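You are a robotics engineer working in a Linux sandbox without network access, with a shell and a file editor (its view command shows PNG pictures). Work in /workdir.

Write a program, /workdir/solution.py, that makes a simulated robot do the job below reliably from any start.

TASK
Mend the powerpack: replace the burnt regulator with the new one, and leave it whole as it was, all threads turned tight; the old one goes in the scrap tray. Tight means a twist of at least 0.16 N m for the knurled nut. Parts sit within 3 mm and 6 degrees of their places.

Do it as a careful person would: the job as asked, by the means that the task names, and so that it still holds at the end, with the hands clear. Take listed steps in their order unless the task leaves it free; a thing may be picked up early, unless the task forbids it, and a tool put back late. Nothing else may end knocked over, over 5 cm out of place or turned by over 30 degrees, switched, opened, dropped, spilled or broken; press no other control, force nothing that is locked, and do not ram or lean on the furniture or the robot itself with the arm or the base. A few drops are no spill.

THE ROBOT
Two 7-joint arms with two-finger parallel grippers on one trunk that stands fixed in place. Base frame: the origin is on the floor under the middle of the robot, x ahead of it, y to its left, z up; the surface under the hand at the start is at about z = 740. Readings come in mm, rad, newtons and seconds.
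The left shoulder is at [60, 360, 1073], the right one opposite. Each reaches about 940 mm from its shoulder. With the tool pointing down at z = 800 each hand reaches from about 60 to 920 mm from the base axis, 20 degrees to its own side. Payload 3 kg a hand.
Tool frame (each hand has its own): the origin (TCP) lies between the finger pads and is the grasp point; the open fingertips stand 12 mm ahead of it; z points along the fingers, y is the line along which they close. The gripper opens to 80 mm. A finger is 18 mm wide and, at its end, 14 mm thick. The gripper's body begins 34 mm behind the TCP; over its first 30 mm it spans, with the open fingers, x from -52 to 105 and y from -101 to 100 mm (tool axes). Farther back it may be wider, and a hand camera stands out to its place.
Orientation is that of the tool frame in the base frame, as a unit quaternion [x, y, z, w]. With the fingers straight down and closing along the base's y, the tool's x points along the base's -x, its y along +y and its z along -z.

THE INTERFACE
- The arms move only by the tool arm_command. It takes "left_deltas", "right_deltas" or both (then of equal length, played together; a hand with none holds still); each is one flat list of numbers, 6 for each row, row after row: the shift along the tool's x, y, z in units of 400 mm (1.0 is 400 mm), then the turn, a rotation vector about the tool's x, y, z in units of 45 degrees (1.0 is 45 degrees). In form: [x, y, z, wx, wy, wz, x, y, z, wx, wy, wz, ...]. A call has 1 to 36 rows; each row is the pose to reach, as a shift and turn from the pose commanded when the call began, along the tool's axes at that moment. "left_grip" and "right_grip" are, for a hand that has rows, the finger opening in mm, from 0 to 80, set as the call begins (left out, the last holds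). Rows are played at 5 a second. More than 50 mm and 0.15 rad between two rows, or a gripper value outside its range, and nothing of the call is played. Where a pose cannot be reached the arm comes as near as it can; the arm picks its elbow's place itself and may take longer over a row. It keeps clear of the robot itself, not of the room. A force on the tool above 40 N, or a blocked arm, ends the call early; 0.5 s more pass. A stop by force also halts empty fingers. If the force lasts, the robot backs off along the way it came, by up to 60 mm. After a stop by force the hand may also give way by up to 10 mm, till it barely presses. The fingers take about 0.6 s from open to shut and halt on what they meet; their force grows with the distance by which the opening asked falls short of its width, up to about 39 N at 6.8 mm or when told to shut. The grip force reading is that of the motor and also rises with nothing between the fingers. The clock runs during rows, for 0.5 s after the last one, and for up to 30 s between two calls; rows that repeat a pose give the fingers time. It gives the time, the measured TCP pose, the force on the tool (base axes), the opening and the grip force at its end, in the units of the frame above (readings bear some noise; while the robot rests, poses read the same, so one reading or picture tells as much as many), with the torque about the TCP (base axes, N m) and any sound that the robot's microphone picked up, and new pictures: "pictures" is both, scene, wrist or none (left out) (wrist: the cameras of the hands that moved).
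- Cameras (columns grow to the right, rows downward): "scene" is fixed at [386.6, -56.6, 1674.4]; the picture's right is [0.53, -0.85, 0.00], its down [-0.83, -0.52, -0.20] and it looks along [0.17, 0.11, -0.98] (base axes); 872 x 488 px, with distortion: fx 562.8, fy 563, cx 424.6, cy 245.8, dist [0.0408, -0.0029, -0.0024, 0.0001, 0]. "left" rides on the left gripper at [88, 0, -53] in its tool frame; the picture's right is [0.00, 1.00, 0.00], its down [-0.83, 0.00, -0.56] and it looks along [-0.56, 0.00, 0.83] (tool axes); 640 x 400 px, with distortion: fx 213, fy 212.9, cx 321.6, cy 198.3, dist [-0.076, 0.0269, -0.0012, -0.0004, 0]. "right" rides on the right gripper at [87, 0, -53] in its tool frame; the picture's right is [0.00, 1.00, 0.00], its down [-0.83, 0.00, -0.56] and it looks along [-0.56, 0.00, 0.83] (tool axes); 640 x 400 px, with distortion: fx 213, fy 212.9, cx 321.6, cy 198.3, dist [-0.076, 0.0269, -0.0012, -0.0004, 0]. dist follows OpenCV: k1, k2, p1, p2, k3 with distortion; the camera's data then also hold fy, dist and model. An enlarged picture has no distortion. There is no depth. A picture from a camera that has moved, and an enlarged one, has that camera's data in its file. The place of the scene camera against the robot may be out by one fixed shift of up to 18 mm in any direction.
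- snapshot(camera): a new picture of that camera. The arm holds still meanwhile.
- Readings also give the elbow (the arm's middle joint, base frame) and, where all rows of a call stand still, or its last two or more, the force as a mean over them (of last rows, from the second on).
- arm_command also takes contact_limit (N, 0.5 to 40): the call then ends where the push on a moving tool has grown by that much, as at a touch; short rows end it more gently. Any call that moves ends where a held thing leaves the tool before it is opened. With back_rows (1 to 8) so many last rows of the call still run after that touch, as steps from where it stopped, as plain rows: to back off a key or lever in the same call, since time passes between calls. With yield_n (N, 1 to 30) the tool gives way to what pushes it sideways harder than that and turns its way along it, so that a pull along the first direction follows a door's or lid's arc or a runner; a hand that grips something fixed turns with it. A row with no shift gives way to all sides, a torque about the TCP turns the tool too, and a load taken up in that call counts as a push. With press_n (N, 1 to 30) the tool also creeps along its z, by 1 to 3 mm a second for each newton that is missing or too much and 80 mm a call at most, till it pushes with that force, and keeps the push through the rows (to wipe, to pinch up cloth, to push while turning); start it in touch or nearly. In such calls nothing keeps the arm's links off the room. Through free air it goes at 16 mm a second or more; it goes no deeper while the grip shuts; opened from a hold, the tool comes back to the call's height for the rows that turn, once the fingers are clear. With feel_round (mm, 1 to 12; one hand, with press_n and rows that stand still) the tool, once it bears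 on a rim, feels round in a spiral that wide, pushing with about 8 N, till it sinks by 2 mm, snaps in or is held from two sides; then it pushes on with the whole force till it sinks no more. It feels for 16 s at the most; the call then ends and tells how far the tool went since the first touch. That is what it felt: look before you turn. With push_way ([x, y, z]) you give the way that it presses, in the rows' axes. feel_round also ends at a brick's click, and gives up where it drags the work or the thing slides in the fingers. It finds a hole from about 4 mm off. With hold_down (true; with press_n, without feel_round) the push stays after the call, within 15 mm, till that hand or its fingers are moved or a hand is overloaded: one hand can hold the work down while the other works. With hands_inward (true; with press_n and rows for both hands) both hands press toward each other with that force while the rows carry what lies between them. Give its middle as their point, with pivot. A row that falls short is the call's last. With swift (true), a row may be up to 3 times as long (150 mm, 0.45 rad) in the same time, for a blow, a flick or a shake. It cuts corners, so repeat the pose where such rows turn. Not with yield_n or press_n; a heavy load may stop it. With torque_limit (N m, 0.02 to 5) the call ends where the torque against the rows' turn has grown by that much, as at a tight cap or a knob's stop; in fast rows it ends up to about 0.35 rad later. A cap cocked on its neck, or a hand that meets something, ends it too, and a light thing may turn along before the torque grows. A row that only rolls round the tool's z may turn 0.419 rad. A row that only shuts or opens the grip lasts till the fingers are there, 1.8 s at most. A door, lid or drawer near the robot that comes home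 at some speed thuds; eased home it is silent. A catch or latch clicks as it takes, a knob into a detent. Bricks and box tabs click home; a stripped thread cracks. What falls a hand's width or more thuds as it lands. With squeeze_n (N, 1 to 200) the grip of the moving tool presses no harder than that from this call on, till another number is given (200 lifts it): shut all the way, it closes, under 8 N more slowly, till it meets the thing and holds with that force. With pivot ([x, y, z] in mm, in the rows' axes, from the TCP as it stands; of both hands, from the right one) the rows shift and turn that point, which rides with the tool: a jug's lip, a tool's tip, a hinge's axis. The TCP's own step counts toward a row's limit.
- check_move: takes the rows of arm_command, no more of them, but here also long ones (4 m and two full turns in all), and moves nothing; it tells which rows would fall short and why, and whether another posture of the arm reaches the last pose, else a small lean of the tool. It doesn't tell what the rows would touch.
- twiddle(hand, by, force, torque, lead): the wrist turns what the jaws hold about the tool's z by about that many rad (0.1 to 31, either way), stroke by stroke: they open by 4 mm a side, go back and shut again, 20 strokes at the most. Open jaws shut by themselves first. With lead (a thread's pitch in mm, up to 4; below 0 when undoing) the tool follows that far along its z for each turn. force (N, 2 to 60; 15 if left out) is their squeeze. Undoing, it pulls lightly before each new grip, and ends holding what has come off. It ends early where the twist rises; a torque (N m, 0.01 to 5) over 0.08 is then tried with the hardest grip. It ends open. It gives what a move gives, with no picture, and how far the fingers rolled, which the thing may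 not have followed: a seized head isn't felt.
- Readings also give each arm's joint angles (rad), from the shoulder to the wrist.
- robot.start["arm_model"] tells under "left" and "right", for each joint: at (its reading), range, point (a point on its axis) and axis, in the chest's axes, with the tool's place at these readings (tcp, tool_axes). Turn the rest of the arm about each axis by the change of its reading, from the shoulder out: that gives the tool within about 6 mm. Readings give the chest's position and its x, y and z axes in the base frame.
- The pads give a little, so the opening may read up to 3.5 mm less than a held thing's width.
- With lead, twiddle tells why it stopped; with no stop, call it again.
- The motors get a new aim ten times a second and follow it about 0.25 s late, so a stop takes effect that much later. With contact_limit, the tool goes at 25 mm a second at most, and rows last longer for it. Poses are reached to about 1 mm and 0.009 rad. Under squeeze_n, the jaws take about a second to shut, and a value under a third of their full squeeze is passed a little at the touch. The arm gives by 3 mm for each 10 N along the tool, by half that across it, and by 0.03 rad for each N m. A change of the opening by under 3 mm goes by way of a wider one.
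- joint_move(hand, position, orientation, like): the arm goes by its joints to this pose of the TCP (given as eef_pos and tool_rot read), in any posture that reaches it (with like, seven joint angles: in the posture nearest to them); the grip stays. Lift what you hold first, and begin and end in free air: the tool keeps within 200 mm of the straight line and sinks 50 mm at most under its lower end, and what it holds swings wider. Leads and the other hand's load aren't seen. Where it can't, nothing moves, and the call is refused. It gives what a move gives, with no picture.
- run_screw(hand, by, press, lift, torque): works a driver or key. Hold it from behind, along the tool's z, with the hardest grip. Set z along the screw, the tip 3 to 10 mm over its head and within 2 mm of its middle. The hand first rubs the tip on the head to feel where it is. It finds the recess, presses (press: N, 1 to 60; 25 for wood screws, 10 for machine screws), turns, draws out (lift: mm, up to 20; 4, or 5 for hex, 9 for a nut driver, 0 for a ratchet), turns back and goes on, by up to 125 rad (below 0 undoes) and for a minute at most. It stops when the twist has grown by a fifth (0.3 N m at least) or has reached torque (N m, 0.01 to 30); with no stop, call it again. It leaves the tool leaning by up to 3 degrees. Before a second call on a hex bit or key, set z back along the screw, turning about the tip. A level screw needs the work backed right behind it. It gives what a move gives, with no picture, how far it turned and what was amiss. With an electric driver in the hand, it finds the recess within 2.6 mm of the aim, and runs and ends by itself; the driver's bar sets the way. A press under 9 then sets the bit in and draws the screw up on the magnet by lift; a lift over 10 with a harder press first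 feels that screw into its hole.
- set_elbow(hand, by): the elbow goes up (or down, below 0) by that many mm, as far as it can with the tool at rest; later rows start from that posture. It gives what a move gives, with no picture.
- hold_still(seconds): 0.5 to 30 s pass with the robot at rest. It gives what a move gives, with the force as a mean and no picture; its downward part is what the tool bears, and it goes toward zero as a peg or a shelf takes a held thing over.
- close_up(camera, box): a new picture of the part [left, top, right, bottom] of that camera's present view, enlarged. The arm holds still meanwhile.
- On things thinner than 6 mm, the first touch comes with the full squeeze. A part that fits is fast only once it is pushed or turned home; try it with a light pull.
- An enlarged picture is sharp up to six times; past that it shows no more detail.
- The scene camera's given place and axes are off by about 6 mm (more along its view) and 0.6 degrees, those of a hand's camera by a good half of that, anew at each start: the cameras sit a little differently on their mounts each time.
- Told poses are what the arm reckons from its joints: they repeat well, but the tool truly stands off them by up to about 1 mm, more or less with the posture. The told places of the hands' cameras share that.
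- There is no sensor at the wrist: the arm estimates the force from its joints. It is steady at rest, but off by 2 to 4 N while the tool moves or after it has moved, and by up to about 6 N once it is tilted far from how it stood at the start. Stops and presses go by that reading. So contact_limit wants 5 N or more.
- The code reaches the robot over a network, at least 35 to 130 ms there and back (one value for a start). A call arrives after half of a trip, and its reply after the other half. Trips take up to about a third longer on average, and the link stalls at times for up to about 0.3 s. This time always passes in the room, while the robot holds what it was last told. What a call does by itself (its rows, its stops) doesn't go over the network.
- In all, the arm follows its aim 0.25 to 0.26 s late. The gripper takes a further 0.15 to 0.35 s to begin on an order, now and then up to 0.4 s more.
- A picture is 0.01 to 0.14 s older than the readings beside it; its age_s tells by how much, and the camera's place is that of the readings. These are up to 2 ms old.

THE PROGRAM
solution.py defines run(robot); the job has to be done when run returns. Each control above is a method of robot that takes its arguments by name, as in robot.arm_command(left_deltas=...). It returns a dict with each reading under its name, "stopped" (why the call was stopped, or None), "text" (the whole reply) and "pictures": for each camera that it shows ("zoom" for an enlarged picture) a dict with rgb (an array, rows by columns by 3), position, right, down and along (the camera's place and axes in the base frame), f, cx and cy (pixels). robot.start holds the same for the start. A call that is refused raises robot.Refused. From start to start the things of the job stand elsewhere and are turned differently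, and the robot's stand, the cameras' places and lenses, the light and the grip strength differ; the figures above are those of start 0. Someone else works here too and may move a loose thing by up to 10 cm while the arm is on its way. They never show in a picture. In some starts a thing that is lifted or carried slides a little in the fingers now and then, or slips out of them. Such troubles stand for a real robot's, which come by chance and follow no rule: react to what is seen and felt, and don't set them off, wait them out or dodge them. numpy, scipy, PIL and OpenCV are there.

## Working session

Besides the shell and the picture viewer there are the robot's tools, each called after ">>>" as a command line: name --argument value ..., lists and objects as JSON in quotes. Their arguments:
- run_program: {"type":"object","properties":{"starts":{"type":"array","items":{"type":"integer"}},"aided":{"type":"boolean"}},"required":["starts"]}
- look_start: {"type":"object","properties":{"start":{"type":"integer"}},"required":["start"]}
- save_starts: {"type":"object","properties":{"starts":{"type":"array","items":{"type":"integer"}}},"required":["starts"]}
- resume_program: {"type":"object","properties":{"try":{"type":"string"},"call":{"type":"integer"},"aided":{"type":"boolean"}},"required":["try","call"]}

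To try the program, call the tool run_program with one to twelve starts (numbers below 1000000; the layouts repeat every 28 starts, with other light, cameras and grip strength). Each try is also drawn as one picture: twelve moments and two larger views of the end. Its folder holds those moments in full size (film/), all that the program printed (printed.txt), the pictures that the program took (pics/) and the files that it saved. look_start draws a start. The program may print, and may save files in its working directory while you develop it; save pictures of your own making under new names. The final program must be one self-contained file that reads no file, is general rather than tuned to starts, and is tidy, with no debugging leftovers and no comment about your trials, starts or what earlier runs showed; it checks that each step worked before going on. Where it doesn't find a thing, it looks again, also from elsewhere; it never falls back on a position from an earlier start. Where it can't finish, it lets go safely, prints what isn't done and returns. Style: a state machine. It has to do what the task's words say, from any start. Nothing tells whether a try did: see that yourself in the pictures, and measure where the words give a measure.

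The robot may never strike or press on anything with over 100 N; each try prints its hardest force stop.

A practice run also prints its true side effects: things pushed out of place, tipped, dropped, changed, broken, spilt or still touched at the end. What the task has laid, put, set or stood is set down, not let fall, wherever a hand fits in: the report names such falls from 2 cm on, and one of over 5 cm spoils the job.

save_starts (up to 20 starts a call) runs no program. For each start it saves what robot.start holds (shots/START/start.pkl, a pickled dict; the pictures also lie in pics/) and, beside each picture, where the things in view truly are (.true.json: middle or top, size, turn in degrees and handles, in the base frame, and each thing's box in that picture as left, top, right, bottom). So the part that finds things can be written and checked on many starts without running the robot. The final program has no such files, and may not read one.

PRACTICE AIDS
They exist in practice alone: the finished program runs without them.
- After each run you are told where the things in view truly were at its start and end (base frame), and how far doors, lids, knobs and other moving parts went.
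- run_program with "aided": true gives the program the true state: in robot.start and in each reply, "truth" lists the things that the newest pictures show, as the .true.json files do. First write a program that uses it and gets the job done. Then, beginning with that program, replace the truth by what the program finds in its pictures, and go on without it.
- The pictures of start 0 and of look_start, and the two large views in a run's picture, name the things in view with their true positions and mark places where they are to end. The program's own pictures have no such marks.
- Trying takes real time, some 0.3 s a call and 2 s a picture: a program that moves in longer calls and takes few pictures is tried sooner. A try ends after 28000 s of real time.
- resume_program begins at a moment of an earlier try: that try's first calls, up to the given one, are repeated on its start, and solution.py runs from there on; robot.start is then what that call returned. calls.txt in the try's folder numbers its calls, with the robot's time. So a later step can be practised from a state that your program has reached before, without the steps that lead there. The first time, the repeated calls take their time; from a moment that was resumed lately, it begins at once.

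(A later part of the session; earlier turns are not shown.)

```bash
cd /workdir; cat dev/src/10_geometry.py dev/src/20_edges.py dev/src/25_things.py
```

```text
"""Mend the powerpack: swap its burnt regulator for the new one.

A state machine undoes the nut, lays cover and heat sink aside, moves the burnt
regulator to the scrap tray, seats the new one and builds the pack up again.
Every thing is found with the cameras right before it is handled, and every
step is checked before the next one begins.

Lengths are in mm, angles in rad, and a pose is a 4 x 4 matrix.
"""
import math
from contextlib import suppress
from dataclasses import dataclass, replace
from enum import Enum
from functools import cached_property, lru_cache
from itertools import combinations, product

import cv2
import numpy as np
from scipy.spatial.transform import Rotation

DEG = math.pi / 180
UP = np.array([0.0, 0.0, 1.0])
HALF_TURN = np.diag([-1.0, -1.0, 1.0, 1.0])
TABLE_Z = 740.0


class Setback(Exception):
    """A step did not work; its state is entered anew."""


# ---------------------------------------------------------------- geometry

def make_pose(place=(0, 0, 0), turn=(0, 0, 0)):
    """The pose with this place and this rotation vector."""
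    pose = np.eye(4)
    pose[:3, :3] = cv2.Rodrigues(np.array(turn, float))[0]
    pose[:3, 3] = place
    return pose


def flat_pose(x, y, z, yaw=0.0):
    return make_pose((x, y, z), (0, 0, yaw))


def tool_down(place, yaw):
    """A tool pose with the fingers straight down and its x along the heading yaw."""
    return flat_pose(*place, yaw) @ np.diag([1.0, -1.0, -1.0, 1.0])


def inverse(pose):
    back = np.eye(4)
    back[:3, :3] = pose[:3, :3].T
    back[:3, 3] = -pose[:3, :3].T @ pose[:3, 3]
    return back


def carry(pose, points):
    """Points given in the pose's frame, in the frame that the pose is given in."""
    return np.asarray(points, float) @ pose[:3, :3].T + pose[:3, 3]


def shifted(pose, by):
    moved = pose.copy()
    moved[:3, 3] += by
    return moved


def at_height(pose, z):
    return shifted(pose, UP * (z - pose[2, 3]))


def spun(pose, angle):
    """The pose turned about the vertical through its own origin."""
    turned = flat_pose(0, 0, 0, angle) @ pose
    turned[:3, 3] = pose[:3, 3]
    return turned


def turn_of(pose):
    return Rotation.from_matrix(pose[:3, :3]).as_rotvec()


def offset(start, end):
    """Shift and rotation vector from one pose to another, in the first one's axes."""
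    step = inverse(start) @ end
    return np.r_[step[:3, 3], turn_of(step)]


def yaw_of(pose):
    return math.atan2(pose[1, 0], pose[0, 0])


def tilt_of(pose):
    return math.acos(np.clip(pose[2, 2], -1, 1))


def levelled(pose, z):
    return flat_pose(pose[0, 3], pose[1, 3], z, yaw_of(pose))


def wrap(angle):
    return (angle + math.pi) % (2 * math.pi) - math.pi


def apart(one, other):
    """The level distance between two poses."""
    return float(np.linalg.norm(one[:2, 3] - other[:2, 3]))


def heading(angle):
    return np.array([math.cos(angle), math.sin(angle), 0.0])


def box_points(xs, ys, zs):
    return np.stack(np.meshgrid(xs, ys, zs, indexing="ij"), -1).reshape(-1, 3).astype(float)


def level_grid(xs, ys):
    """Points at height zero, in rows along x and columns along y."""
    return box_points(xs, ys, [0]).reshape(len(xs), len(ys), 3)


def spaced(half, step):
    """Even steps from -half to half, none longer than step."""
    return np.linspace(-half, half, math.ceil(2 * half / step) + 1)


def poses_at(places, turns):
    """Each of the turns at each of the places."""
    poses = np.tile(np.array(turns), (len(places), 1, 1, 1))
    poses[..., :3, 3] = places[:, None]
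    return poses.reshape(-1, 4, 4)


def carry_all(poses, points):
    return points @ poses[:, :3, :3].transpose(0, 2, 1) + poses[:, None, :3, 3]


# ---------------------------------------------------------------- edge models

# Weights on red, green and blue that tell the inside of an edge from its outside.
LIGHTER = np.array([1.0, 1.0, 1.0]) / 3
DARKER = -LIGHTER
REDDER = np.array([1.0, -1.0, 0.0])
GREENER = np.array([-0.5, 1.0, -0.5])
LESS_GREEN = np.array([0.5, -1.5, 0.3])
BLUER = np.array([-0.5, -0.5, 1.0])
MORE_RED = np.array([1.0, 0.0, 0.0])
MORE_BLUE = np.array([0.0, 0.0, 1.0])

# When an edge shows: the range of the cosine between its outward side and the way to the camera.
EDGE_ON = 0.06
ALWAYS, FACING, AVERTED, UNSEEN = (-1, 1), (0.05, 1), (-1, -0.05), (-1, EDGE_ON)


@dataclass
class Edges:
    """Points on a thing's edges, each with its direction, outward side and contrast."""
    at: np.ndarray
    along: np.ndarray
    out: np.ndarray
    tint: np.ndarray
    shows: np.ndarray
    signed: np.ndarray      # False where the contrast may go either way
    face: np.ndarray        # the normal of a face that has to be in sight, or zero
    squarely: np.ndarray    # the least cosine at which that face has to be seen
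    walls: np.ndarray       # the normal of walls that rise close by on both sides, or zero

    def __add__(self, other):
        return Edges(*(np.concatenate(pair) for pair in zip(vars(self).values(),
                                                            vars(other).values())))

    def moved(self, pose):
        turn = pose[:3, :3].T
        return replace(self, at=carry(pose, self.at), along=self.along @ turn, out=self.out @ turn,
                       face=self.face @ turn, walls=self.walls @ turn)

    def either_way(self):
        return replace(self, signed=np.zeros_like(self.signed))

    def on_face(self, normal, squarely=0.3):
        return replace(self, face=np.broadcast_to(normal, self.at.shape), squarely=np.full(len(self.at), squarely))

    def between_walls(self, normal):
        return replace(self, walls=np.broadcast_to(normal, self.at.shape))

    def shown_to(self, camera):
        """Which of them show from that place."""
        towards = camera - self.at
        towards /= np.linalg.norm(towards, axis=1, keepdims=True)
        facing, (low, high) = np.sum(self.out * towards, 1), self.shows.T
        return ((np.sum(self.face * towards, 1) >= self.squarely) & (low <= facing) & (facing <= high)
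                & (np.abs(np.sum(self.walls * towards, 1)) < 0.3))


def edges_at(at, out, tint, shows=ALWAYS, along=None):
    at = np.array(at, float)
    out = np.broadcast_to(np.array(out, float), at.shape)
    along = np.cross(UP, out) if along is None else np.broadcast_to(along, at.shape)
    count = len(at)
    return Edges(at, along, out, np.tile(tint, (count, 1)), np.tile(shows, (count, 1)), np.ones(count, bool),
                 np.zeros_like(at), np.zeros(count), np.zeros_like(at))


def line(start, end, out, tint, count, shows=ALWAYS):
    way = np.subtract(end, start, dtype=float)
    return edges_at(np.linspace(start, end, count), out, tint, shows, way / np.linalg.norm(way))


def circle(x, y, z, radius, tint, count, shows=ALWAYS):
    out = np.array([heading(2 * math.pi * (k + 0.5) / count) for k in range(count)])
    return edges_at(out * radius + (x, y, z), out, tint, shows)


def rectangle(x, y, z, length, width, tint, counts, corner=1.0, shows=ALWAYS):
    """The four sides of a level rectangle, short of its corners."""
    a, b = length / 2, width / 2
    sides = []
    for side in (-1, 1):
        for along in np.linspace(corner - a, a - corner, counts[0] + 2)[1:-1]:
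            sides.append(((x + along, y + side * b, z), (0, side, 0)))
        for across in np.linspace(corner - b, b - corner, counts[1] + 2)[1:-1]:
            sides.append(((x + side * a, y + across, z), (side, 0, 0)))
    return edges_at([at for at, _ in sides], [out for _, out in sides], tint, shows)


def joined(edges):
    edges = list(edges)
    return sum(edges[1:], edges[0])


def crease(at, one, other, tint):
    """Points where faces with these normals meet; they show where only one of them is in sight."""
    along = np.cross(one, other)
    along /= np.linalg.norm(along, axis=-1, keepdims=True)
    return joined(edges_at(at, out, tint, UNSEEN, along).on_face(face, EDGE_ON)
                  for face, out in ((one, other), (other, one)))


def box_outline(size, tint):
    """The outline of a box that stands on the origin, from whichever side it is seen."""
    half, edges = np.divide(size, 2), []
    for one, other in combinations(np.vstack([np.eye(3), -np.eye(3)]), 2):
        if one @ other == 0:
            along = np.abs(np.cross(one, other))
            at = (one + other + UP) * half + np.outer(spaced(along @ half - 4.5, 5), along)
            edges.append(crease(at, one, other, tint))
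    return joined(edges)


def drum_outline(radius, low, high, tint):
    """The outline of an upright cylinder, from whichever side it is seen."""
    out, before, after = (np.array([heading((turn + by) * DEG) for turn in range(0, 360, 15)])
                          for by in (0, -15, 15))
    return (crease(out * radius + UP * high, out, UP, tint) + crease(out * radius + UP * low, out, -UP, tint)
            + joined(crease(out * radius + UP * z, before, after, tint) for z in np.linspace(low, high, 5)[1:-1]))


# ---------------------------------------------------------------- the things

# Colours, as lowest and highest logs of red/green, blue/green and green, less the table's.
GREEN = (-0.12, -0.12, -1.2), (0.11, 0.12, 0.7)
BEIGE = (0.24, -0.25, -0.5), (0.46, 0.0, 0.7)
WHITE = (0.12, 0.0, -0.2), (0.42, 0.35, 0.9)
BLUE = (-0.7, 0.3, -1.2), (0.12, 1.0, 0.4)
RED = (0.8, -0.3, -2.0), (2.2, 0.4, 0.2)
BLACK = (0.12, -0.1, -2.5), (0.38, 0.3, -0.4)
GREY = (0.1, 0.0, -1.4), (0.36, 0.25, 1.2)
BROWN = (0.33, -0.15, -1.6), (0.7, 0.12, -0.2)
YELLOW = (0.35, -1.0, -0.9), (0.75, -0.4, 0.5)
ORANGE = (0.38, -0.45, -1.1), (0.7, -0.15, 0.2)

PITCH = 1.0         # of the nut's thread, in mm a turn
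THREAD_TURNS = 6    # from where the nut takes the thread to where it bears on the cover
HEIGHT_WORTH = 2.5  # heights are known better than places, so a gap over a thing counts for more
INSIDE = -7.0       # the room of a point that surely lies inside a thing


@dataclass
class Patch:
    """A level rectangle of one colour or, with a border, a band round it of any other."""
    colour: tuple
    centre: tuple
    size: tuple
    border: float = 0.0

    def kernel(self, yaw, cell):
        reach = int((math.hypot(*self.centre[:2]) + math.hypot(*self.size) / 2 + self.border) / cell) + 1
        steps = np.arange(-reach, reach + 1) * cell
        local = carry(flat_pose(0, 0, 0, -yaw), level_grid(steps, steps))[..., :2] - self.centre[:2]
        beyond = np.max(np.abs(local) - np.divide(self.size, 2), -1)
        cells = (beyond > 0) & (beyond <= self.border) if self.border else beyond <= 0
        return (cells / cells.sum()).astype(np.float32)


@dataclass(eq=False)
class Thing:
    """What a thing looks like, in a frame at the middle of its foot, and where it is."""
    name: str
    size: tuple
    edges: Edges
    patches: list
    solid: Edges = None        # its edges from all sides, for a part that may topple
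    blocks: list = None        # (x, y, length, width, top) of the room that it takes up
    handle: tuple = None       # (x, z) of the grasp point, and length and width there
    seat: tuple = None         # its place in the frame of the base
    entry: float = 0.0         # how far over its seat it meets what guides it
    twofold: bool = False      # its outline is the same after half a turn
    round: bool = False
    pose: np.ndarray = None
    seated: bool = False
    lost: bool = True          # it has to be sought
    fallen: bool = False       # it may lie askew, or on top of something

    def __post_init__(self):
        self.blocks = self.blocks or [(0, 0, *self.size)]

    @property
    def middle(self):
        return UP * self.size[2] / 2

    def corners(self, margin=0.0):
        length, width, height = self.size
        a, b = length / 2 + margin, width / 2 + margin
        return box_points((-a, a), (-b, b), (0, height))

    def underside(self):
        length, width, _ = self.size
        return box_points(spaced(length / 2, 12), spaced(width / 2, 12), [0])

    def core(self):
        """Points well inside the thing."""
        return box_points(*(spaced(extent / 2 - 5, 7) for extent in self.size)) + self.middle

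    def as_it_lies(self):
        """A toppled part as a thing of its own that stands about level, and where its top points in that."""
        quarter = math.pi / 2
        hinge = math.atan2(-self.pose[2, 0], self.pose[2, 1])
        hinge = hinge if self.round else round(hinge / quarter) * quarter
        tip = math.atan2(*(self.pose @ flat_pose(0, 0, 0, hinge))[2, 1:3])
        if abs(tip - round(tip / quarter) * quarter) < 12 * DEG:
            tip = round(tip / quarter) * quarter
        own = make_pose(turn=(tip, 0, 0)) @ flat_pose(0, 0, 0, -hinge)
        points = carry(own, self.solid.at)
        length, width, height = np.ptp(points, axis=0)
        own = shifted(own, -points.min(0) - (length / 2, width / 2, 0))
        handle = 0, self.handle[1] + (height - self.size[2]) / 2, length, width
        return Thing(self.name, (length, width, height), self.solid.moved(own), [], handle=handle,
                     entry=self.entry, round=self.round and abs(tip) == math.pi,
                     pose=self.pose @ inverse(own), fallen=True), own[:3, 2]


def room(points, things):
    """How far the nearest of the points keeps off these things; points lie along the last but one axis."""
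    least = np.full(points.shape[:-2], np.inf)
    for thing in things:
        x, y, z = np.moveaxis(carry(inverse(thing.pose), points)[..., None], -2, 0)
        at_x, at_y, length, width, top = np.transpose(thing.blocks)
        beside = np.maximum(np.abs(x - at_x) - length / 2, np.abs(y - at_y) - width / 2)
        gaps = np.maximum(beside, HEIGHT_WORTH * (z - top))
        least = np.minimum(least, gaps.min((-1, -2)))
    return least


def make_base():
    edges = (rectangle(35.5, 0, 17.7, 79, 70.1, MORE_RED, (12, 10))
             + rectangle(-47.9, 0, 56.3, 16.1, 40, MORE_BLUE, (4, 8))
             + circle(5, 22, 41.85, 4.8, LIGHTER, 12) + circle(5, -22, 41.85, 4.8, LIGHTER, 12)
             + rectangle(0, 0, 11.6, 163.6, 87.6, DARKER, (12, 6), 8, AVERTED))
    patches = [Patch(WHITE, (-48, 0, 56), (14, 36)),
               *(Patch(YELLOW, (-48, 27 * side, 55), (18, 10)) for side in (-1, 1)),
               *(Patch(GREEN, (68, 35 * side, 12), (0, 0), 9) for side in (-1, 1))]
    blocks = [(0, 0, 164, 88, 18), (-48, 0, 48, 72, 57), (5, 0, 13, 57, 42), (-14, 0, 10, 10, 72),
              (46, 0, 42, 6, 45)]
    return Thing("powerpack base", (164, 88, 72), edges, patches, blocks=blocks, handle=(-48, 54, 48, 68))


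def make_cover():
    edges = (joined(rectangle(47.35 + 6 * k, 0, 65.7, 2.4, 29.8, DARKER, (1, 5), 0.4) for k in range(-3, 4))
             + rectangle(-56.05, 0, 52.7, 38.1, 30.1, MORE_BLUE, (8, 6))
             + rectangle(0, 0, 52.6, 163.55, 87.55, MORE_RED, (12, 8), 8, AVERTED))
    patches = [Patch(BEIGE, (20, 0, 53), (116, 80)), Patch(WHITE, (-56, 0, 53), (34, 26)),
               Patch(BEIGE, (-56, 30, 53), (44, 22)), Patch(BEIGE, (-56, -30, 53), (44, 22)),
               Patch(BEIGE, (0, 0, 53), (168, 92), 12)]
    blocks = [(0, 0, 164, 88, 52.7), (47, 0, 50, 40, 66)]
    return Thing("cover", (164, 88, 66), edges, patches, blocks=blocks, handle=(47, 66.8, 50, 40),
                 seat=(0, 0, 12), entry=11)


def make_nut():
    edges = (circle(0, 0, 15, 11.17, DARKER, 36, AVERTED).either_way() + circle(0, 0, 15, 2.9, DARKER, 12)
             + circle(0, 0, 4.2, 11.3, DARKER, 36, FACING))
    collar = circle(0, 0, 0, 7.4, DARKER, 20, FACING)
    solid = (drum_outline(11.3, 4.1, 15, LESS_GREEN) + circle(0, 0, 15, 2.9, DARKER, 12).on_face(UP)
             + circle(0, 0, 0, 3.6, DARKER, 12).on_face(-UP) + collar.either_way().on_face(-UP)
             + crease(collar.at, (collar.out - UP) * 0.7, -UP, LESS_GREEN))
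    patches = [Patch(BLACK, (0, 0, 10), (18, 18)), Patch(GREY, (0, 0, 10), (36, 36), 9)]
    return Thing("knurled nut", (23, 23, 15), edges, patches, solid, handle=(0, 14.4, 23, 23),
                 seat=(-13.85, 0, 64.7), entry=7.3, round=True)


def pin_holes(z, tint):
    """The two holes, one wide and one narrow, by which a part goes on the pins of the base."""
    return circle(18, 0, z, 3.55, tint, 12) + circle(-18, 0, z, 2.38, tint, 10)


def make_sink():
    rows = (-18, -12, -6.2, 6.2, 12, 18)
    fins = joined(rectangle(0, y, 22, 51.8, 1.9, LIGHTER, (6, 1), 0.5) for y in rows)
    holes = pin_holes(5.1, DARKER).between_walls((0, 1, 0))
    seams = joined(line((-22, 19 * side, 5), (22, 19 * side, 5), UP, DARKER, 10).on_face((0, side, 0))
                   for side in (-1, 1)).either_way()
    end = (line((26, -16, 0), (26, 16, 0), -UP, DARKER, 8).on_face((1, 0, 0), 0.15)
           + line((26, -3.5, 5), (26, 3.5, 5), (1, 0, 0), DARKER, 5).between_walls((0, 1, 0)))
    edges = fins + seams + (holes + end + end.moved(HALF_TURN)).either_way()
    plate = rectangle(0, 0, 0, 52, 38, LIGHTER, (9, 7), 2, FACING) + pin_holes(0, DARKER)
    comb = joined(rectangle(13.5, y, 26, 17, 1.9, LIGHTER, (4, 0), 0.5) for y in rows).on_face(UP, 0.7)
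    comb = comb.moved(make_pose(turn=(0, -math.pi / 2, 0)))
    solid = (fins.on_face(UP, 0.45) + holes.on_face(UP, 0.75) + seams + plate.on_face(-UP)
             + comb + comb.moved(HALF_TURN) + box_outline((52, 38, 22), LIGHTER).either_way())
    patches = [Patch(GREY, (0, 0, 13), (50, 36)), Patch(GREY, (0, 0, 13), (60, 46), 12)]
    return Thing("heat sink", (52, 38, 22), edges, patches, solid, handle=(0, 20, 52, 38),
                 seat=(45.7, 0, 37), entry=8, twofold=True)


def make_regulator(name, colour, label_tint, hole_tint, outline_tint):
    top = rectangle(0, 0, 16, 25.1, 26.1, label_tint, (8, 8), 2) + pin_holes(16, hole_tint)
    edges = top + rectangle(0, 0, 16, 52, 34, outline_tint, (8, 5), 3, AVERTED)
    solid = top.on_face(UP) + pin_holes(0, hole_tint).on_face(-UP) + box_outline((52, 34, 16), outline_tint)
    patches = [Patch(colour, (-19, 0, 16), (12, 30)), Patch(colour, (19, 0, 16), (12, 30)),
               Patch(colour, (0, 0, 12), (58, 40), 12)]
    return Thing(name, (52, 34, 16), edges, patches, solid, handle=(0, 18, 52, 34),
                 seat=(45.7, 0, 21), entry=24, twofold=True)


def make_tray():
    edges = (rectangle(0, 0, 24, 130, 100, REDDER, (12, 10), 10, AVERTED)
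             + rectangle(0, 0, 1, 126, 97, REDDER, (12, 10), 10, FACING))
    patches = [Patch(RED, (0, 0, 24), (128, 98)), Patch(RED, (0, 0, 1), (124, 94)),
               Patch(RED, (0, 0, 13), (134, 104), 15)]
    blocks = [(x, 0, 4, 100, 25) for x in (-63, 63)] + [(0, y, 130, 4, 25) for y in (-48, 48)]
    blocks.append((0, 0, 130, 100, 4))
    return Thing("scrap tray", (130, 100, 25), edges, patches, blocks=blocks, twofold=True)
```

```bash
cd /workdir; cat dev/src/30_view.py dev/src/35_find.py
```

```text
# ---------------------------------------------------------------- pictures

def camera_pose(picture):
    """The camera's told pose, with the picture's right, down and depth as its axes."""
    pose = np.eye(4)
    axes = np.column_stack([picture["right"], picture["down"], picture["along"]])
    pose[:3, :3] = Rotation.from_matrix(axes).as_matrix()
    pose[:3, 3] = picture["position"]
    return pose


def lookup(image, pixels):
    """The image's values at any array of pixel places."""
    flat = pixels.reshape(-1, 2).astype(np.float32)
    grid = np.pad(flat, ((0, -len(flat) % 512), (0, 0))).reshape(-1, 512, 2)
    values = cv2.remap(image, grid, None, cv2.INTER_LINEAR, borderMode=cv2.BORDER_REPLICATE)
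    values = values.reshape((-1,) + image.shape[2:])[:len(flat)]
    return values.reshape(pixels.shape[:-1] + image.shape[2:])


class Lens:
    """Maps points in a camera's axes to its pixels."""

    def __init__(self, picture):
        self.focal = np.array([picture["f"], picture.get("fy", picture["f"])], float)
        self.centre = np.array([picture["cx"], picture["cy"]], float)
        self.dist = np.array(picture.get("dist", np.zeros(5)), float)
        self.size = np.array(picture["rgb"].shape[1::-1])

    def pixels(self, points):
        """Points behind the camera or far to its side land outside the picture."""
        depth = np.maximum(points[..., 2], 1e-3)
        x, y = np.clip(points[..., 0] / depth, -3, 3), np.clip(points[..., 1] / depth, -3, 3)
        k1, k2, p1, p2, k3 = self.dist
        r2 = x * x + y * y
        gain = 1 + r2 * (k1 + r2 * (k2 + r2 * k3))
        bent = np.stack([x * gain + 2 * p1 * x * y + p2 * (r2 + 2 * x * x),
                         y * gain + 2 * p2 * x * y + p1 * (r2 + 2 * y * y)], -1)
        return np.where(points[..., 2:] > 5, bent * self.focal + self.centre, -1e3)


@dataclass
class Fit:
    """A pose that was matched to a picture."""
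    pose: np.ndarray
    matched: int
    shown: int
    merit: float = -math.inf    # the edges that match, as far as they are plain, less those that do not

    @property
    def share(self):
        return self.matched / max(self.shown, 1)

    @property
    def convincing(self):
        return self.share >= 0.75 and self.merit >= 12


class View:
    """One picture with its camera's pose, and a mask of what the hand leaves in sight."""

    def __init__(self, picture, pose, tool=None):
        self.lens = Lens(picture)
        self.pose, self.tool = pose, tool
        self.rgb = cv2.GaussianBlur(picture["rgb"].astype(np.float32), (0, 0), 0.7)
        self.open = np.zeros(self.rgb.shape[:2], np.uint8)
        self.open[2:-2, 2:-2] = 1

    def pixels(self, points):
        return self.lens.pixels(carry(inverse(self.pose), points))

    def in_sight(self, pixels):
        column, row = np.moveaxis(np.clip(pixels, 0, self.lens.size - 1).round().astype(int), -1, 0)
        return self.open[row, column] > 0

    def hide(self, points):
        """Mask the outline of a convex body."""
        outline = cv2.convexHull(self.pixels(points).round().astype(np.int32))
        cv2.fillConvexPoly(self.open, outline, 0)

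    @cached_property
    def colours(self):
        """Each pixel's colour against the table's, which cancels the light and the camera's cast."""
        red, green, blue = np.moveaxis(np.log(self.rgb + 8), -1, 0)
        colours = np.dstack([red - green, blue - green, green])
        greenish = (red + blue - 2 * green < -0.27) & (red - green < -0.05) & (blue - green < 0.05)
        return colours - np.median(colours[greenish] if greenish.any() else colours.reshape(-1, 3), 0)

    def likeness(self, colour, points, unseen=0.0):
        """How far each point shows the colour, from 0 to 1."""
        pixels = self.pixels(points)
        shows = lookup(cv2.inRange(self.colours, *colour), pixels) / np.float32(255)
        return np.where(self.in_sight(pixels), shows, np.float32(unseen))

    def find_edges(self, edges, pose, reach):
        """Seek each edge within reach (mm) of where the pose puts it.

        Gives the edges that should show, the picture's normal to each, its
        pixels per mm, the pixel where it was found, and its strength there.
        """
        edges = edges.moved(pose)
        at, along, out = edges.at, edges.along, edges.out
        pixel = self.pixels(at)
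        tangent = self.pixels(at + 0.2 * along) - pixel
        tangent /= np.linalg.norm(tangent, axis=1, keepdims=True) + 1e-9
        normal = tangent[:, ::-1] * (1, -1)
        scale = np.sum((self.pixels(at + 0.2 * out) - pixel) * normal, 1) / 0.2
        normal *= np.sign(scale)[:, None]
        shown = np.flatnonzero(self.in_sight(pixel) & (np.abs(scale) > 0.05)
                               & edges.shown_to(self.pose[:3, 3]))
        pixel, tangent, normal = pixel[shown], tangent[shown], normal[shown]
        scale = np.abs(scale[shown])
        if not len(shown):
            return shown, normal, scale, pixel, np.zeros(0)
        limit = np.maximum(reach * scale, 1.5)
        count = int(2 * limit.max()) + 4
        steps = np.arange(-count, count + 1) * 0.5
        probe = pixel[:, None] + steps[None, :, None] * normal[:, None]
        colours = sum(lookup(self.rgb, probe + side * tangent[:, None]) for side in (-1.2, 0, 1.2)) / 3
        profile = np.einsum("nsc,nc->ns", colours, edges.tint[shown])
        drop = (profile[:, :-4] - profile[:, 4:]) / (colours.mean((1, 2))[:, None] + 30)
        drop, steps = np.where(edges.signed[shown, None], drop, np.abs(drop)), steps[2:-2]
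        middle = drop[:, 1:-1]
        peak = (middle >= drop[:, :-2]) & (middle > drop[:, 2:]) & (np.abs(steps[1:-1]) <= limit[:, None])
        nearness = 1 - 0.5 * (steps[1:-1] / limit[:, None]) ** 2
        best = np.argmax(np.where(peak, middle * nearness, -1), 1) + 1
        rows = np.arange(len(shown))
        before, top, after = (drop[rows, best + k] for k in (-1, 0, 1))
        fraction = np.clip(0.5 * (before - after) / np.minimum(before - 2 * top + after, -1e-6), -1, 1)
        found = pixel + (steps[best] + 0.5 * fraction)[:, None] * normal
        return shown, normal, scale, found, peak[rows, best - 1] * top

    def fit(self, edges, start, slack, reaches=(2.5, 2.0, 1.5, 1.0, 0.7, 0.5), prior=None):
        """Match edges to the picture; slack is how far each of the six freedoms may stray."""
        pose, prior = start, start if prior is None else prior
        nudges = np.array([0.05] * 3 + [0.001] * 3)
        nudged = [make_pose(step[:3], step[3:]) for step in np.diag(nudges)]
        for reach in reaches:
            shown, normal, scale, found, strength = self.find_edges(edges, pose, reach)
            good = strength > 0.025
            if good.sum() < 8:
                return Fit(pose, 0, len(shown))
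            at, normal, scale, found = edges.at[shown[good]], normal[good], scale[good], found[good]
            here = self.pixels(carry(pose, at))
            miss = np.sum((found - here) * normal, 1)
            slope = np.column_stack([np.sum((self.pixels(carry(pose @ nudge, at)) - here) * normal, 1)
                                     for nudge in nudged]) / nudges
            noise = np.maximum(0.3 * reach * scale, 0.5)
            pull = 1 / np.square(slack)
            step = np.zeros(6)
            for _ in range(4):
                weight = 1 / noise ** 2 / (1 + ((miss - slope @ step) / noise) ** 2) ** 2
                step = np.linalg.solve(slope.T @ (slope * weight[:, None]) + np.diag(pull),
                                       slope.T @ (miss * weight) + pull * offset(pose, prior))
            pose = pose @ make_pose(step[:3], step[3:])
        matched = np.abs(miss - slope @ step) < np.maximum(0.3 * scale, 0.7)
        plain = np.minimum(strength[good][matched] / 0.08, 1).sum()
        return Fit(pose, int(matched.sum()), len(shown), plain - 0.4 * len(shown))

    def contrast(self, edges, poses, step):
        """For each pose, how well the picture's contrasts agree with the edges."""
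        seen_from = inverse(self.pose) @ np.asarray(poses)
        shown = edges.shown_to(inverse(seen_from[len(poses) // 2])[:3, 3])
        colours, sight = [], True
        for side in (-step, step):
            points = (edges.at + side * edges.out)[shown]
            pixels = self.lens.pixels(points @ seen_from[:, :3, :3].transpose(0, 2, 1)
                                      + seen_from[:, None, :3, 3])
            colours.append(lookup(self.rgb, pixels))
            sight = sight & self.in_sight(pixels)
        inner, outer = colours
        drop = np.einsum("pnc,nc->pn", inner - outer, edges.tint[shown]) / ((inner + outer).mean(2) / 2 + 30)
        return np.sum(np.clip(np.where(edges.signed[shown], drop, np.abs(drop)), -0.15, 0.25) * sight, 1)

    def best_fit(self, edges, expected, starts, slack, step=1.0):
        """The best match among fits from the expected pose and the most promising of many others."""
        order = np.argsort(-self.contrast(edges, starts, step))[:4]
        fits = [self.fit(edges, start, slack, prior=expected) for start in [expected, *(starts[k] for k in order)]]
        most = max(fit.matched for fit in fits)
        return next(fit for fit in fits if fit.matched >= 0.97 * most)


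# ---------------------------------------------------------------- finding things

# How far a fit may stray, freedom by freedom.
STANDING = (5, 5, 0.3, 0.003, 0.003, 0.1)   # for a thing that stands on something level
ASKEW = (5, 5, 5, 0.08, 0.08, 0.1)          # for one that need not
TUMBLED = (8, 8, 8, 0.2, 0.2, 0.2)          # and for one that may lie any way up


class Table:
    """The table top; its frame has x along it and y towards the wall behind it."""

    def __init__(self, pose, half):
        self.pose, self.half = pose, np.array(half, float)

    @staticmethod
    def find(views):
        """The rectangle round the largest green area in these views, or None."""
        cell = 4
        grid = level_grid(np.arange(-200, 1400, cell), np.arange(-1100, 1100, cell)) + UP * TABLE_Z
        green = np.max([view.likeness(GREEN, grid) for view in views], 0) > 0.5
        green = cv2.morphologyEx(green.astype(np.uint8), cv2.MORPH_OPEN, np.ones((5, 5)))
        count, labels, sizes, _ = cv2.connectedComponentsWithStats(green)
        if count < 2 or sizes[1:, cv2.CC_STAT_AREA].max() * cell ** 2 < 1e5:
            return None
        top = grid[labels == 1 + np.argmax(sizes[1:, cv2.CC_STAT_AREA])][:, :2]
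        middle, (length, width), angle = cv2.minAreaRect(top.astype(np.float32))
        if length < width:
            length, width, angle = width, length, angle + 90
        pose = flat_pose(*middle, TABLE_Z, angle * DEG)
        if pose[:2, 1] @ middle < 0:
            pose = spun(pose, math.pi)
        table = Table(pose, (length / 2, width / 2))
        for view in views:
            table.refine(view)
        return table

    def refine(self, view):
        """Match the edge along the wall, where this view shows it from near enough."""
        a, b = self.half
        edge = line((20 - a, b, 0), (a - 20, b, 0), (0, 1, 0), GREENER, 120)
        fit = view.fit(edge, self.pose, (0.01, 4, 0.01, 1e-5, 1e-5, 0.005), reaches=(10, 6, 4, 3))
        if fit.matched >= 25:
            self.pose = fit.pose

    def local(self, points):
        return carry(inverse(self.pose), points)

    def to_wall(self, points):
        return self.half[1] + 2 - self.local(points)[..., 1]

    def to_rim(self, points):
        return np.min(self.half - np.abs(self.local(points)[..., :2]), -1)

    def grid(self, cell, margin=0.0):
        xs, ys = (np.arange(-half - margin, half + margin, cell) for half in self.half)
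        return carry(self.pose, level_grid(xs, ys))


def sightings(view, thing, table, foot, others):
    """Scores and rough poses where the view's colours suggest the thing, with its foot that high."""
    cell = 3
    grid = table.grid(cell, 30)
    layers = [view.likeness(patch.colour, grid + UP * (foot + patch.centre[2]), 0.25)
              for patch in thing.patches]
    yaws = [0] if thing.round else np.arange(0, 180 if thing.twofold else 360, 7.5) * DEG
    scores = np.ones((len(yaws),) + grid.shape[:2], np.float32)
    for score, yaw in zip(scores, yaws):
        for patch, layer in zip(thing.patches, layers):
            share = cv2.filter2D(layer, -1, patch.kernel(yaw, cell))
            score *= 1 - share if patch.border else share
    best, found = scores.max(0) * (table.to_rim(grid) > 0), []
    if thing.seat and not thing.seated:
        # A loose part lies inside nothing, and off the table only where something bears it.
        best *= room(grid[..., None, :] + UP * foot + thing.middle, others) > INSIDE
        best *= not foot or room(grid[..., None, :], others) < 20
    for _ in range(3):
        cell_at = np.unravel_index(np.argmax(best), best.shape)
        if best[cell_at] < 0.15:
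            break
        yaw = yaw_of(table.pose) + yaws[np.argmax(scores[(slice(None), *cell_at)])]
        found.append((float(best[cell_at]), flat_pose(*grid[cell_at][:2], TABLE_Z + foot, yaw)))
        best[np.linalg.norm(grid - grid[cell_at], axis=2) < thing.size[1] / 2 + 15] = 0
    return found


def match(view, thing, guess, doubt):
    """The fit of a thing whose outline lies within doubt (mm) of where the guess puts it."""
    slack = ASKEW if thing.fallen else STANDING
    turns = [0] if thing.round else spaced(doubt, 1.6) / (thing.size[0] / 2)
    shifts = box_points(spaced(doubt, 1.6), spaced(doubt, 1.6), [0]) @ guess[:3, :3].T
    starts = [shifted(pose, shift) for turn in turns for pose in [spun(guess, turn)] for shift in shifts]
    fit = view.best_fit(thing.edges, guess, starts, (*slack[:5], 1e-4) if thing.round else slack)
    if thing.twofold and thing.seat and not thing.seated:
        # Only its two holes, one wide and one narrow, tell which way round it lies.
        reverse = view.fit(thing.edges, fit.pose @ HALF_TURN, slack)
        if reverse.matched >= fit.matched + 7:
            return reverse
    return fit


def recognise(view, thing, guess):
    """The best fit of a fallen part that shows where the guess puts its middle, whichever way up."""
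    if thing.round:
        tips = [(tip, 0) for tip in range(0, 181, 30)]
    else:
        tips = [(90, 0), (0, 90), (0, -90), *((over + x, y) for over in (0, 180)
                                              for x, y in ((0, 0), (20, 0), (0, 20), (0, -20)))]
    edges, middle = thing.solid.moved(make_pose(-thing.middle)), carry(guess, thing.middle)
    sight = (view.pose[:3, 3] - middle) / (view.pose[2, 3] - middle[2])

    def fit_from(start):
        return view.fit(edges, view.fit(edges, start, TUMBLED, (3.5, 3, 2.5, 2, 1.5)).pose, TUMBLED)

    fits = []
    for tip in tips:
        turns = [Rotation.from_euler("xyz", (*tip, yaw), degrees=True)
                 for yaw in range(0, 360, 20 if thing.round else 8)]
        taller = np.ptp(turns[0].apply(edges.at)[:, 2]) - np.ptp((edges.at @ guess[:3, :3].T)[:, 2])
        places = middle + sight * taller / 2 + box_points(spaced(10, 2.5), spaced(10, 2.5), [0])
        starts = []
        for turn in turns:
            poses = poses_at(places, [make_pose(turn=turn.as_rotvec())])
            scores = view.contrast(edges, poses, 1.7)
            starts.append((scores.max(), poses[np.argmax(scores)]))
        fits += [fit_from(start) for _, start in sorted(starts, key=lambda start: -start[0])[:5]]
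    # The guess stands unless another way up fits clearly better.
    own, other = fit_from(guess @ make_pose(thing.middle)), max(fits, key=lambda fit: fit.merit)
    best = own if own.convincing and own.merit > other.merit - 3 else other
    return replace(best, pose=best.pose @ make_pose(-thing.middle))
```

```bash
cd /workdir; cat dev/src/40_arm.py
```

```text
# ---------------------------------------------------------------- the arms

ROW_UNITS = np.array([400.0] * 3 + [math.pi / 4] * 3)
MOUNT = make_pose((86.65, 0, -52.8), Rotation.from_matrix(
    [[0, -0.8269, -0.5624], [1, 0, 0], [0, -0.5624, 0.8269]]).as_rotvec())
WRIST_BACK, WRIST_ASIDE = 207.0, 88.0
UPPER_ARM, FOREARM, FOREARM_KINK = 326.6, 392.8, 12 * DEG
WRIST_NEAR, WRIST_EASY, WRIST_LIMIT = 260.0, 670.0, 706.0
MOST_ACROSS = 51 * DEG      # how far an arm reaches across the trunk
ELBOW_UP = [0, 0, 0, 2.4, 0, 1, 0]


def finger_edges(gap):
    """The edges of the dark finger pads, in the tool's frame."""
    edges = []
    for side in (-1, 1):
        def at(x, y, z):
            return x, side * (gap / 2 + y), z
        edges += [line(at(8.75, 2, 9.68), at(8.75, 7.5, 9.83), (0, 0, 1), DARKER, 5),
                  line(at(8.75, 9.46, 7), at(8.75, 9.46, -4), (0, side, 0), DARKER, 8),
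                  line(at(6, 8.05, -5.78), at(-7, 8.05, -5.78), (0, side, 0), DARKER, 7),
                  line(at(-8.75, 1.5, -5.32), at(-8.75, 6.2, -5.44), (-1, 0, 0), DARKER, 5)]
    return joined(edges)


def hand_bodies(gap):
    """The convex parts of the hand that its own camera sees."""
    bodies = [box_points((-35, 35), (-101, 101), (-34, -45))]
    for side in (-1, 1):
        pad = box_points((-10, 10), side * (gap / 2 + np.array([-0.5, 15.5])), (-7, 11.5))
        root = box_points((-13, 13), side * (gap / 2 + np.array([8, 32])), [-36])
        bodies += [pad, np.vstack([pad[np.abs(pad[:, 1]) > gap / 2 + 5], root])]
    return bodies


@lru_cache
def hand_points(gap, side):
    """Points all over the outside of the left (1) or right (-1) hand and its wrist, in the tool's frame."""
    points = [box_points((-30, -15, 0, 15, 30), spaced(84, 12), [-34]),
              box_points((-30, 30), spaced(84, 21), (-60, -95)),
              box_points((-15, 0, 15), (-101, -92, 92, 101), (-34, -75)),
              box_points(np.linspace(45, 105, 6), spaced(21, 12), [-41]), box_points([105], (-21, 21), [-75]),
              box_points((-52, -41), (-20, 0, 20), [-45]), box_points([-52], (-20, 0, 20), (-70, -95)),
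              carry(flat_pose(0, 0, 0, side * 135 * DEG), box_points((66, 88), (-22, 0, 22), (-105, -165)))]
    points += [[radius * heading(k * 30 * DEG) + UP * z for k in range(12)]
               for radius, z in ((55, -120), (65, -207), (55, -260))]
    for outward, z in ((0, 12), (5, 12), (10, 12), (14.5, 12), (16.5, -6), (22, -20), (27, -34)):
        points.append(box_points(spaced(9, 6), (-gap / 2 - outward, gap / 2 + outward), [z]))
    return np.vstack(points)


def path(start, end, step, turn=0.14, spin=None):
    """Even poses from start (left out) to end; spin is the turn about the vertical on the way."""
    spin = wrap(yaw_of(end) - yaw_of(start)) if spin is None else spin
    shift, lean = end[:3, 3] - start[:3, 3], offset(start, spun(end, -spin))[3:]
    count = max(1, math.ceil(np.linalg.norm(shift) / step),
                math.ceil((abs(spin) + np.linalg.norm(lean)) / turn))
    return [shifted(spun(start @ make_pose(turn=lean * part), spin * part), shift * part)
            for part in np.arange(1, count + 1) / count]


class Arm:
    """One arm with its gripper and camera."""

    def __init__(self, robot, hand):
        self.robot, self.hand, self.reading = robot, hand, robot.start
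        model = robot.start["arm_model"][hand]
        self.shoulder = np.add(robot.start["chest position"], model["point"][0])
        self.side = np.sign(self.shoulder[1])
        self.rolls = np.sort(np.multiply(model["range"][6], np.sign(model["axis"][6][2])))
        self.aim = self.pose        # where the tool settles under the present command
        self.settled = 1            # free moves that this estimate rests on
        self.mount = MOUNT          # how the camera truly sits on the tool
        self.told = inverse(MOUNT)  # the tool's pose in the frame that the pictures are told in
        self.told[:3, 3] = carry(inverse(camera_pose(robot.start["pictures"][hand])), self.pose[:3, 3])
        self.load = None            # the thing in the fingers
        self.held = None            # its pose in the tool's frame
        self.width = None           # the opening that it gave
        self.shut = False
        self.parked = False

    @property
    def pose(self):
        turn = Rotation.from_quat(self.reading[self.hand + "_tool_rot"]).as_rotvec()
        return make_pose(self.reading[self.hand + "_eef_pos"], turn)

    @property
    def gap(self):
        return self.reading[self.hand + "_finger_gap"]

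    @property
    def elbow(self):
        return self.reading[self.hand + "_elbow"]

    @property
    def twisted(self):
        """Whether many moves have wound up the upper arm or the forearm about its own axis."""
        joints = self.reading[self.hand + "_joint angles"]
        return abs(joints[2]) > 0.9 or abs(joints[4]) > 1.8

    def holds(self):
        """Whether the load is still between the fingers."""
        return abs(self.gap - self.width) < 3

    # ------------------------------------------------------------ reach

    def posture(self, tools):
        """For one tool pose or many: the wrist's distance from the shoulder, and its roll."""
        x, y, z = np.einsum("...ij,...i->j...", tools[..., :3, :3], self.shoulder - tools[..., :3, 3])
        middle = self.rolls.mean()
        return np.hypot(np.hypot(x, y) - WRIST_ASIDE, z + WRIST_BACK), middle + wrap(np.arctan2(y, x) - middle)

    def bend(self, tools):
        """How far the hand is bent down from the line of the forearm, with the elbow up."""
        x, y, z = np.moveaxis(tools[..., :3, 3] - self.shoulder, -1, 0)
        out = np.hypot(x, y)
        slope = np.arctan2(-tools[..., 2, 2], (tools[..., 0, 2] * x + tools[..., 1, 2] * y) / out)
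        ahead = out - WRIST_BACK * np.cos(slope) - WRIST_ASIDE * np.sin(slope)
        below = -z - WRIST_BACK * np.sin(slope) + WRIST_ASIDE * np.cos(slope)
        reach = np.hypot(ahead, below)
        inner = np.arccos(np.clip((reach ** 2 + FOREARM ** 2 - UPPER_ARM ** 2) / (2 * reach * FOREARM), -1, 1))
        return slope - np.arctan2(below, ahead) - inner - FOREARM_KINK

    def strain(self, tools):
        """A cost that grows towards the limits of the arm, and is infinite beyond them."""
        reach, roll = self.posture(tools)
        spare = np.minimum(roll - self.rolls[0], self.rolls[1] - roll)
        cost = (((reach - np.clip(reach, WRIST_NEAR, WRIST_EASY)) / 10) ** 2
                + (np.maximum(0.2 - self.bend(tools), 0) / 0.1) ** 2
                + 0.4 * np.abs(roll) + 8 * np.maximum(0.7 - spare, 0))
        x, y, _ = np.moveaxis(tools[..., :3, 3] - self.shoulder, -1, 0)
        across = np.arctan2(-self.side * y, x)
        return np.where((reach < WRIST_LIMIT) & (spare > 0.25) & (across < MOST_ACROSS), cost, np.inf)

    def drawn_in(self, tool, reach):
        """The tool pose, moved towards the shoulder as far as the wrist lies beyond that reach."""
        x, y, _ = self.shoulder - tool[:3, 3]
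        return shifted(tool, heading(math.atan2(y, x)) * max(self.posture(tool)[0] - reach, 0))

    def spin_between(self, start, end):
        """The turn about the vertical from one tool pose to another that the wrist can make."""
        roll = self.posture(end)[1] - self.posture(start)[1]
        return roll + wrap(yaw_of(end) - yaw_of(start) - roll)

    def hull(self, tool, gap):
        """Points all over the hand at that pose and opening."""
        return carry(tool, hand_points(round(gap), self.side))

    def bulk(self, tool):
        """Points all over the hand and what it holds now, at that pose."""
        points = self.hull(tool, self.gap)
        return np.vstack([points, carry(tool @ self.held, self.load.corners())]) if self.load else points

    # ------------------------------------------------------------ moves

    def play(self, poses, grip=None, free=True, **options):
        """Pass through these poses; False if the arm stopped short. Free: nothing is touched."""
        if grip is not None:
            options[self.hand + "_grip"], self.shut = float(grip), grip == 0
        while poses:
            rows = np.array([offset(self.aim, pose) for pose in poses[:36]])
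            count = 1 + np.argmax(np.append(np.linalg.norm(rows[:-1, 3:], axis=1) > 2.7, True))
            options[self.hand + "_deltas"] = (rows[:count] / ROW_UNITS).ravel().tolist()
            self.reading = self.robot.arm_command(**options)
            options.pop(self.hand + "_grip", None)
            self.aim, poses = poses[count - 1], poses[count:]
            miss = offset(self.aim, self.pose)
            short = np.linalg.norm(miss[:3]) > 8 or np.linalg.norm(miss[3:]) > 0.1
            if self.reading["stopped"] or short or "press_n" in options:
                self.aim, self.settled = self.pose, 0
                return not self.reading["stopped"] and (not short or "press_n" in options)
            if free:
                self.settled = min(self.settled + 1, 4)
                self.aim = self.aim @ make_pose(miss[:3] / self.settled, miss[3:] / self.settled)
        return True

    def move(self, goal, step=40.0, **options):
        return self.play(path(self.aim, goal, step), **options)

    def rise(self, by, step=15.0, **options):
        return self.move(shifted(self.aim, UP * by), step, **options)

    def set_fingers(self, gap, **options):
        self.play([self.aim], grip=gap, free=False, **options)

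    def roll(self, angle, turn=0.4, **options):
        """Turn the tool about its own z; a positive angle tightens."""
        count = math.ceil(abs(angle) / turn)
        return self.play([self.aim @ flat_pose(0, 0, 0, angle * (k + 1) / count) for k in range(count)],
                         **options)

    def untwist(self):
        """Take a plain posture with the elbow up, nearer the shoulder if need be; the tool swings about."""
        for nearer in (0, 80, 160, 240):
            place = self.drawn_in(self.pose, self.posture(self.pose)[0] - nearer)[:3, 3]
            with suppress(self.robot.Refused):
                self.reading = self.robot.joint_move(hand=self.hand, position=place.tolist(), like=ELBOW_UP,
                                                     orientation=self.reading[self.hand + "_tool_rot"])
                self.aim, self.settled = self.pose, 1
                return

    def raise_elbow(self):
        with suppress(self.robot.Refused):
            self.reading = self.robot.set_elbow(hand=self.hand, by=100)
            self.aim, self.settled = self.pose, 1

    # ------------------------------------------------------------ the camera

    def calibrate(self):
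        """Learn from an enlarged picture of the fingers how the camera truly sits on the hand."""
        picture = self.robot.close_up(camera=self.hand, box=[150, 180, 490, 392])["pictures"]["zoom"]
        edges = finger_edges(self.gap).moved(inverse(MOUNT))
        starts = [make_pose(shift) for shift in box_points(spaced(8, 1.6), spaced(8, 1.6), spaced(16, 2))]
        slack = (2.5, 2.5, 4, 0.0035, 0.0035, 0.0035)
        fit = View(picture, np.eye(4)).best_fit(edges, np.eye(4), starts, slack, step=1.5)
        if fit.share > 0.6:
            self.mount = MOUNT @ inverse(fit.pose)
        return fit.share > 0.6

    def view(self, picture, load_hidden=True):
        tool = camera_pose(picture) @ self.told
        view = View(picture, tool @ self.mount, tool)
        for body in hand_bodies(self.gap):
            view.hide(carry(tool, body))
        if self.load and load_hidden:
            view.hide(carry(tool @ self.held, self.load.corners(1.5)))
        return view

    def snapshot(self):
        return self.view(self.robot.snapshot(camera=self.hand)["pictures"][self.hand])

    def zoom(self, points):
        """An enlarged picture of these points, or None where they lie outside the camera's field."""
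        lens = Lens(self.robot.start["pictures"][self.hand])
        pixels = lens.pixels(carry(inverse(self.pose @ self.mount), points))
        pixels = pixels[pixels[:, 0] > -1e3]
        if not len(pixels):
            return None
        low, high = np.clip(pixels.min(0), 0, lens.size), np.clip(pixels.max(0), 0, lens.size)
        if np.min(high - low) < 8:
            return None
        half = np.max(np.append((high - low) / lens.size, 1 / 6)) * lens.size / 2
        middle = np.clip((low + high) / 2, half, lens.size - half)
        box = np.r_[middle - half, middle + half].round().astype(int).tolist()
        return self.robot.close_up(camera=self.hand, box=box)["pictures"]["zoom"]
```

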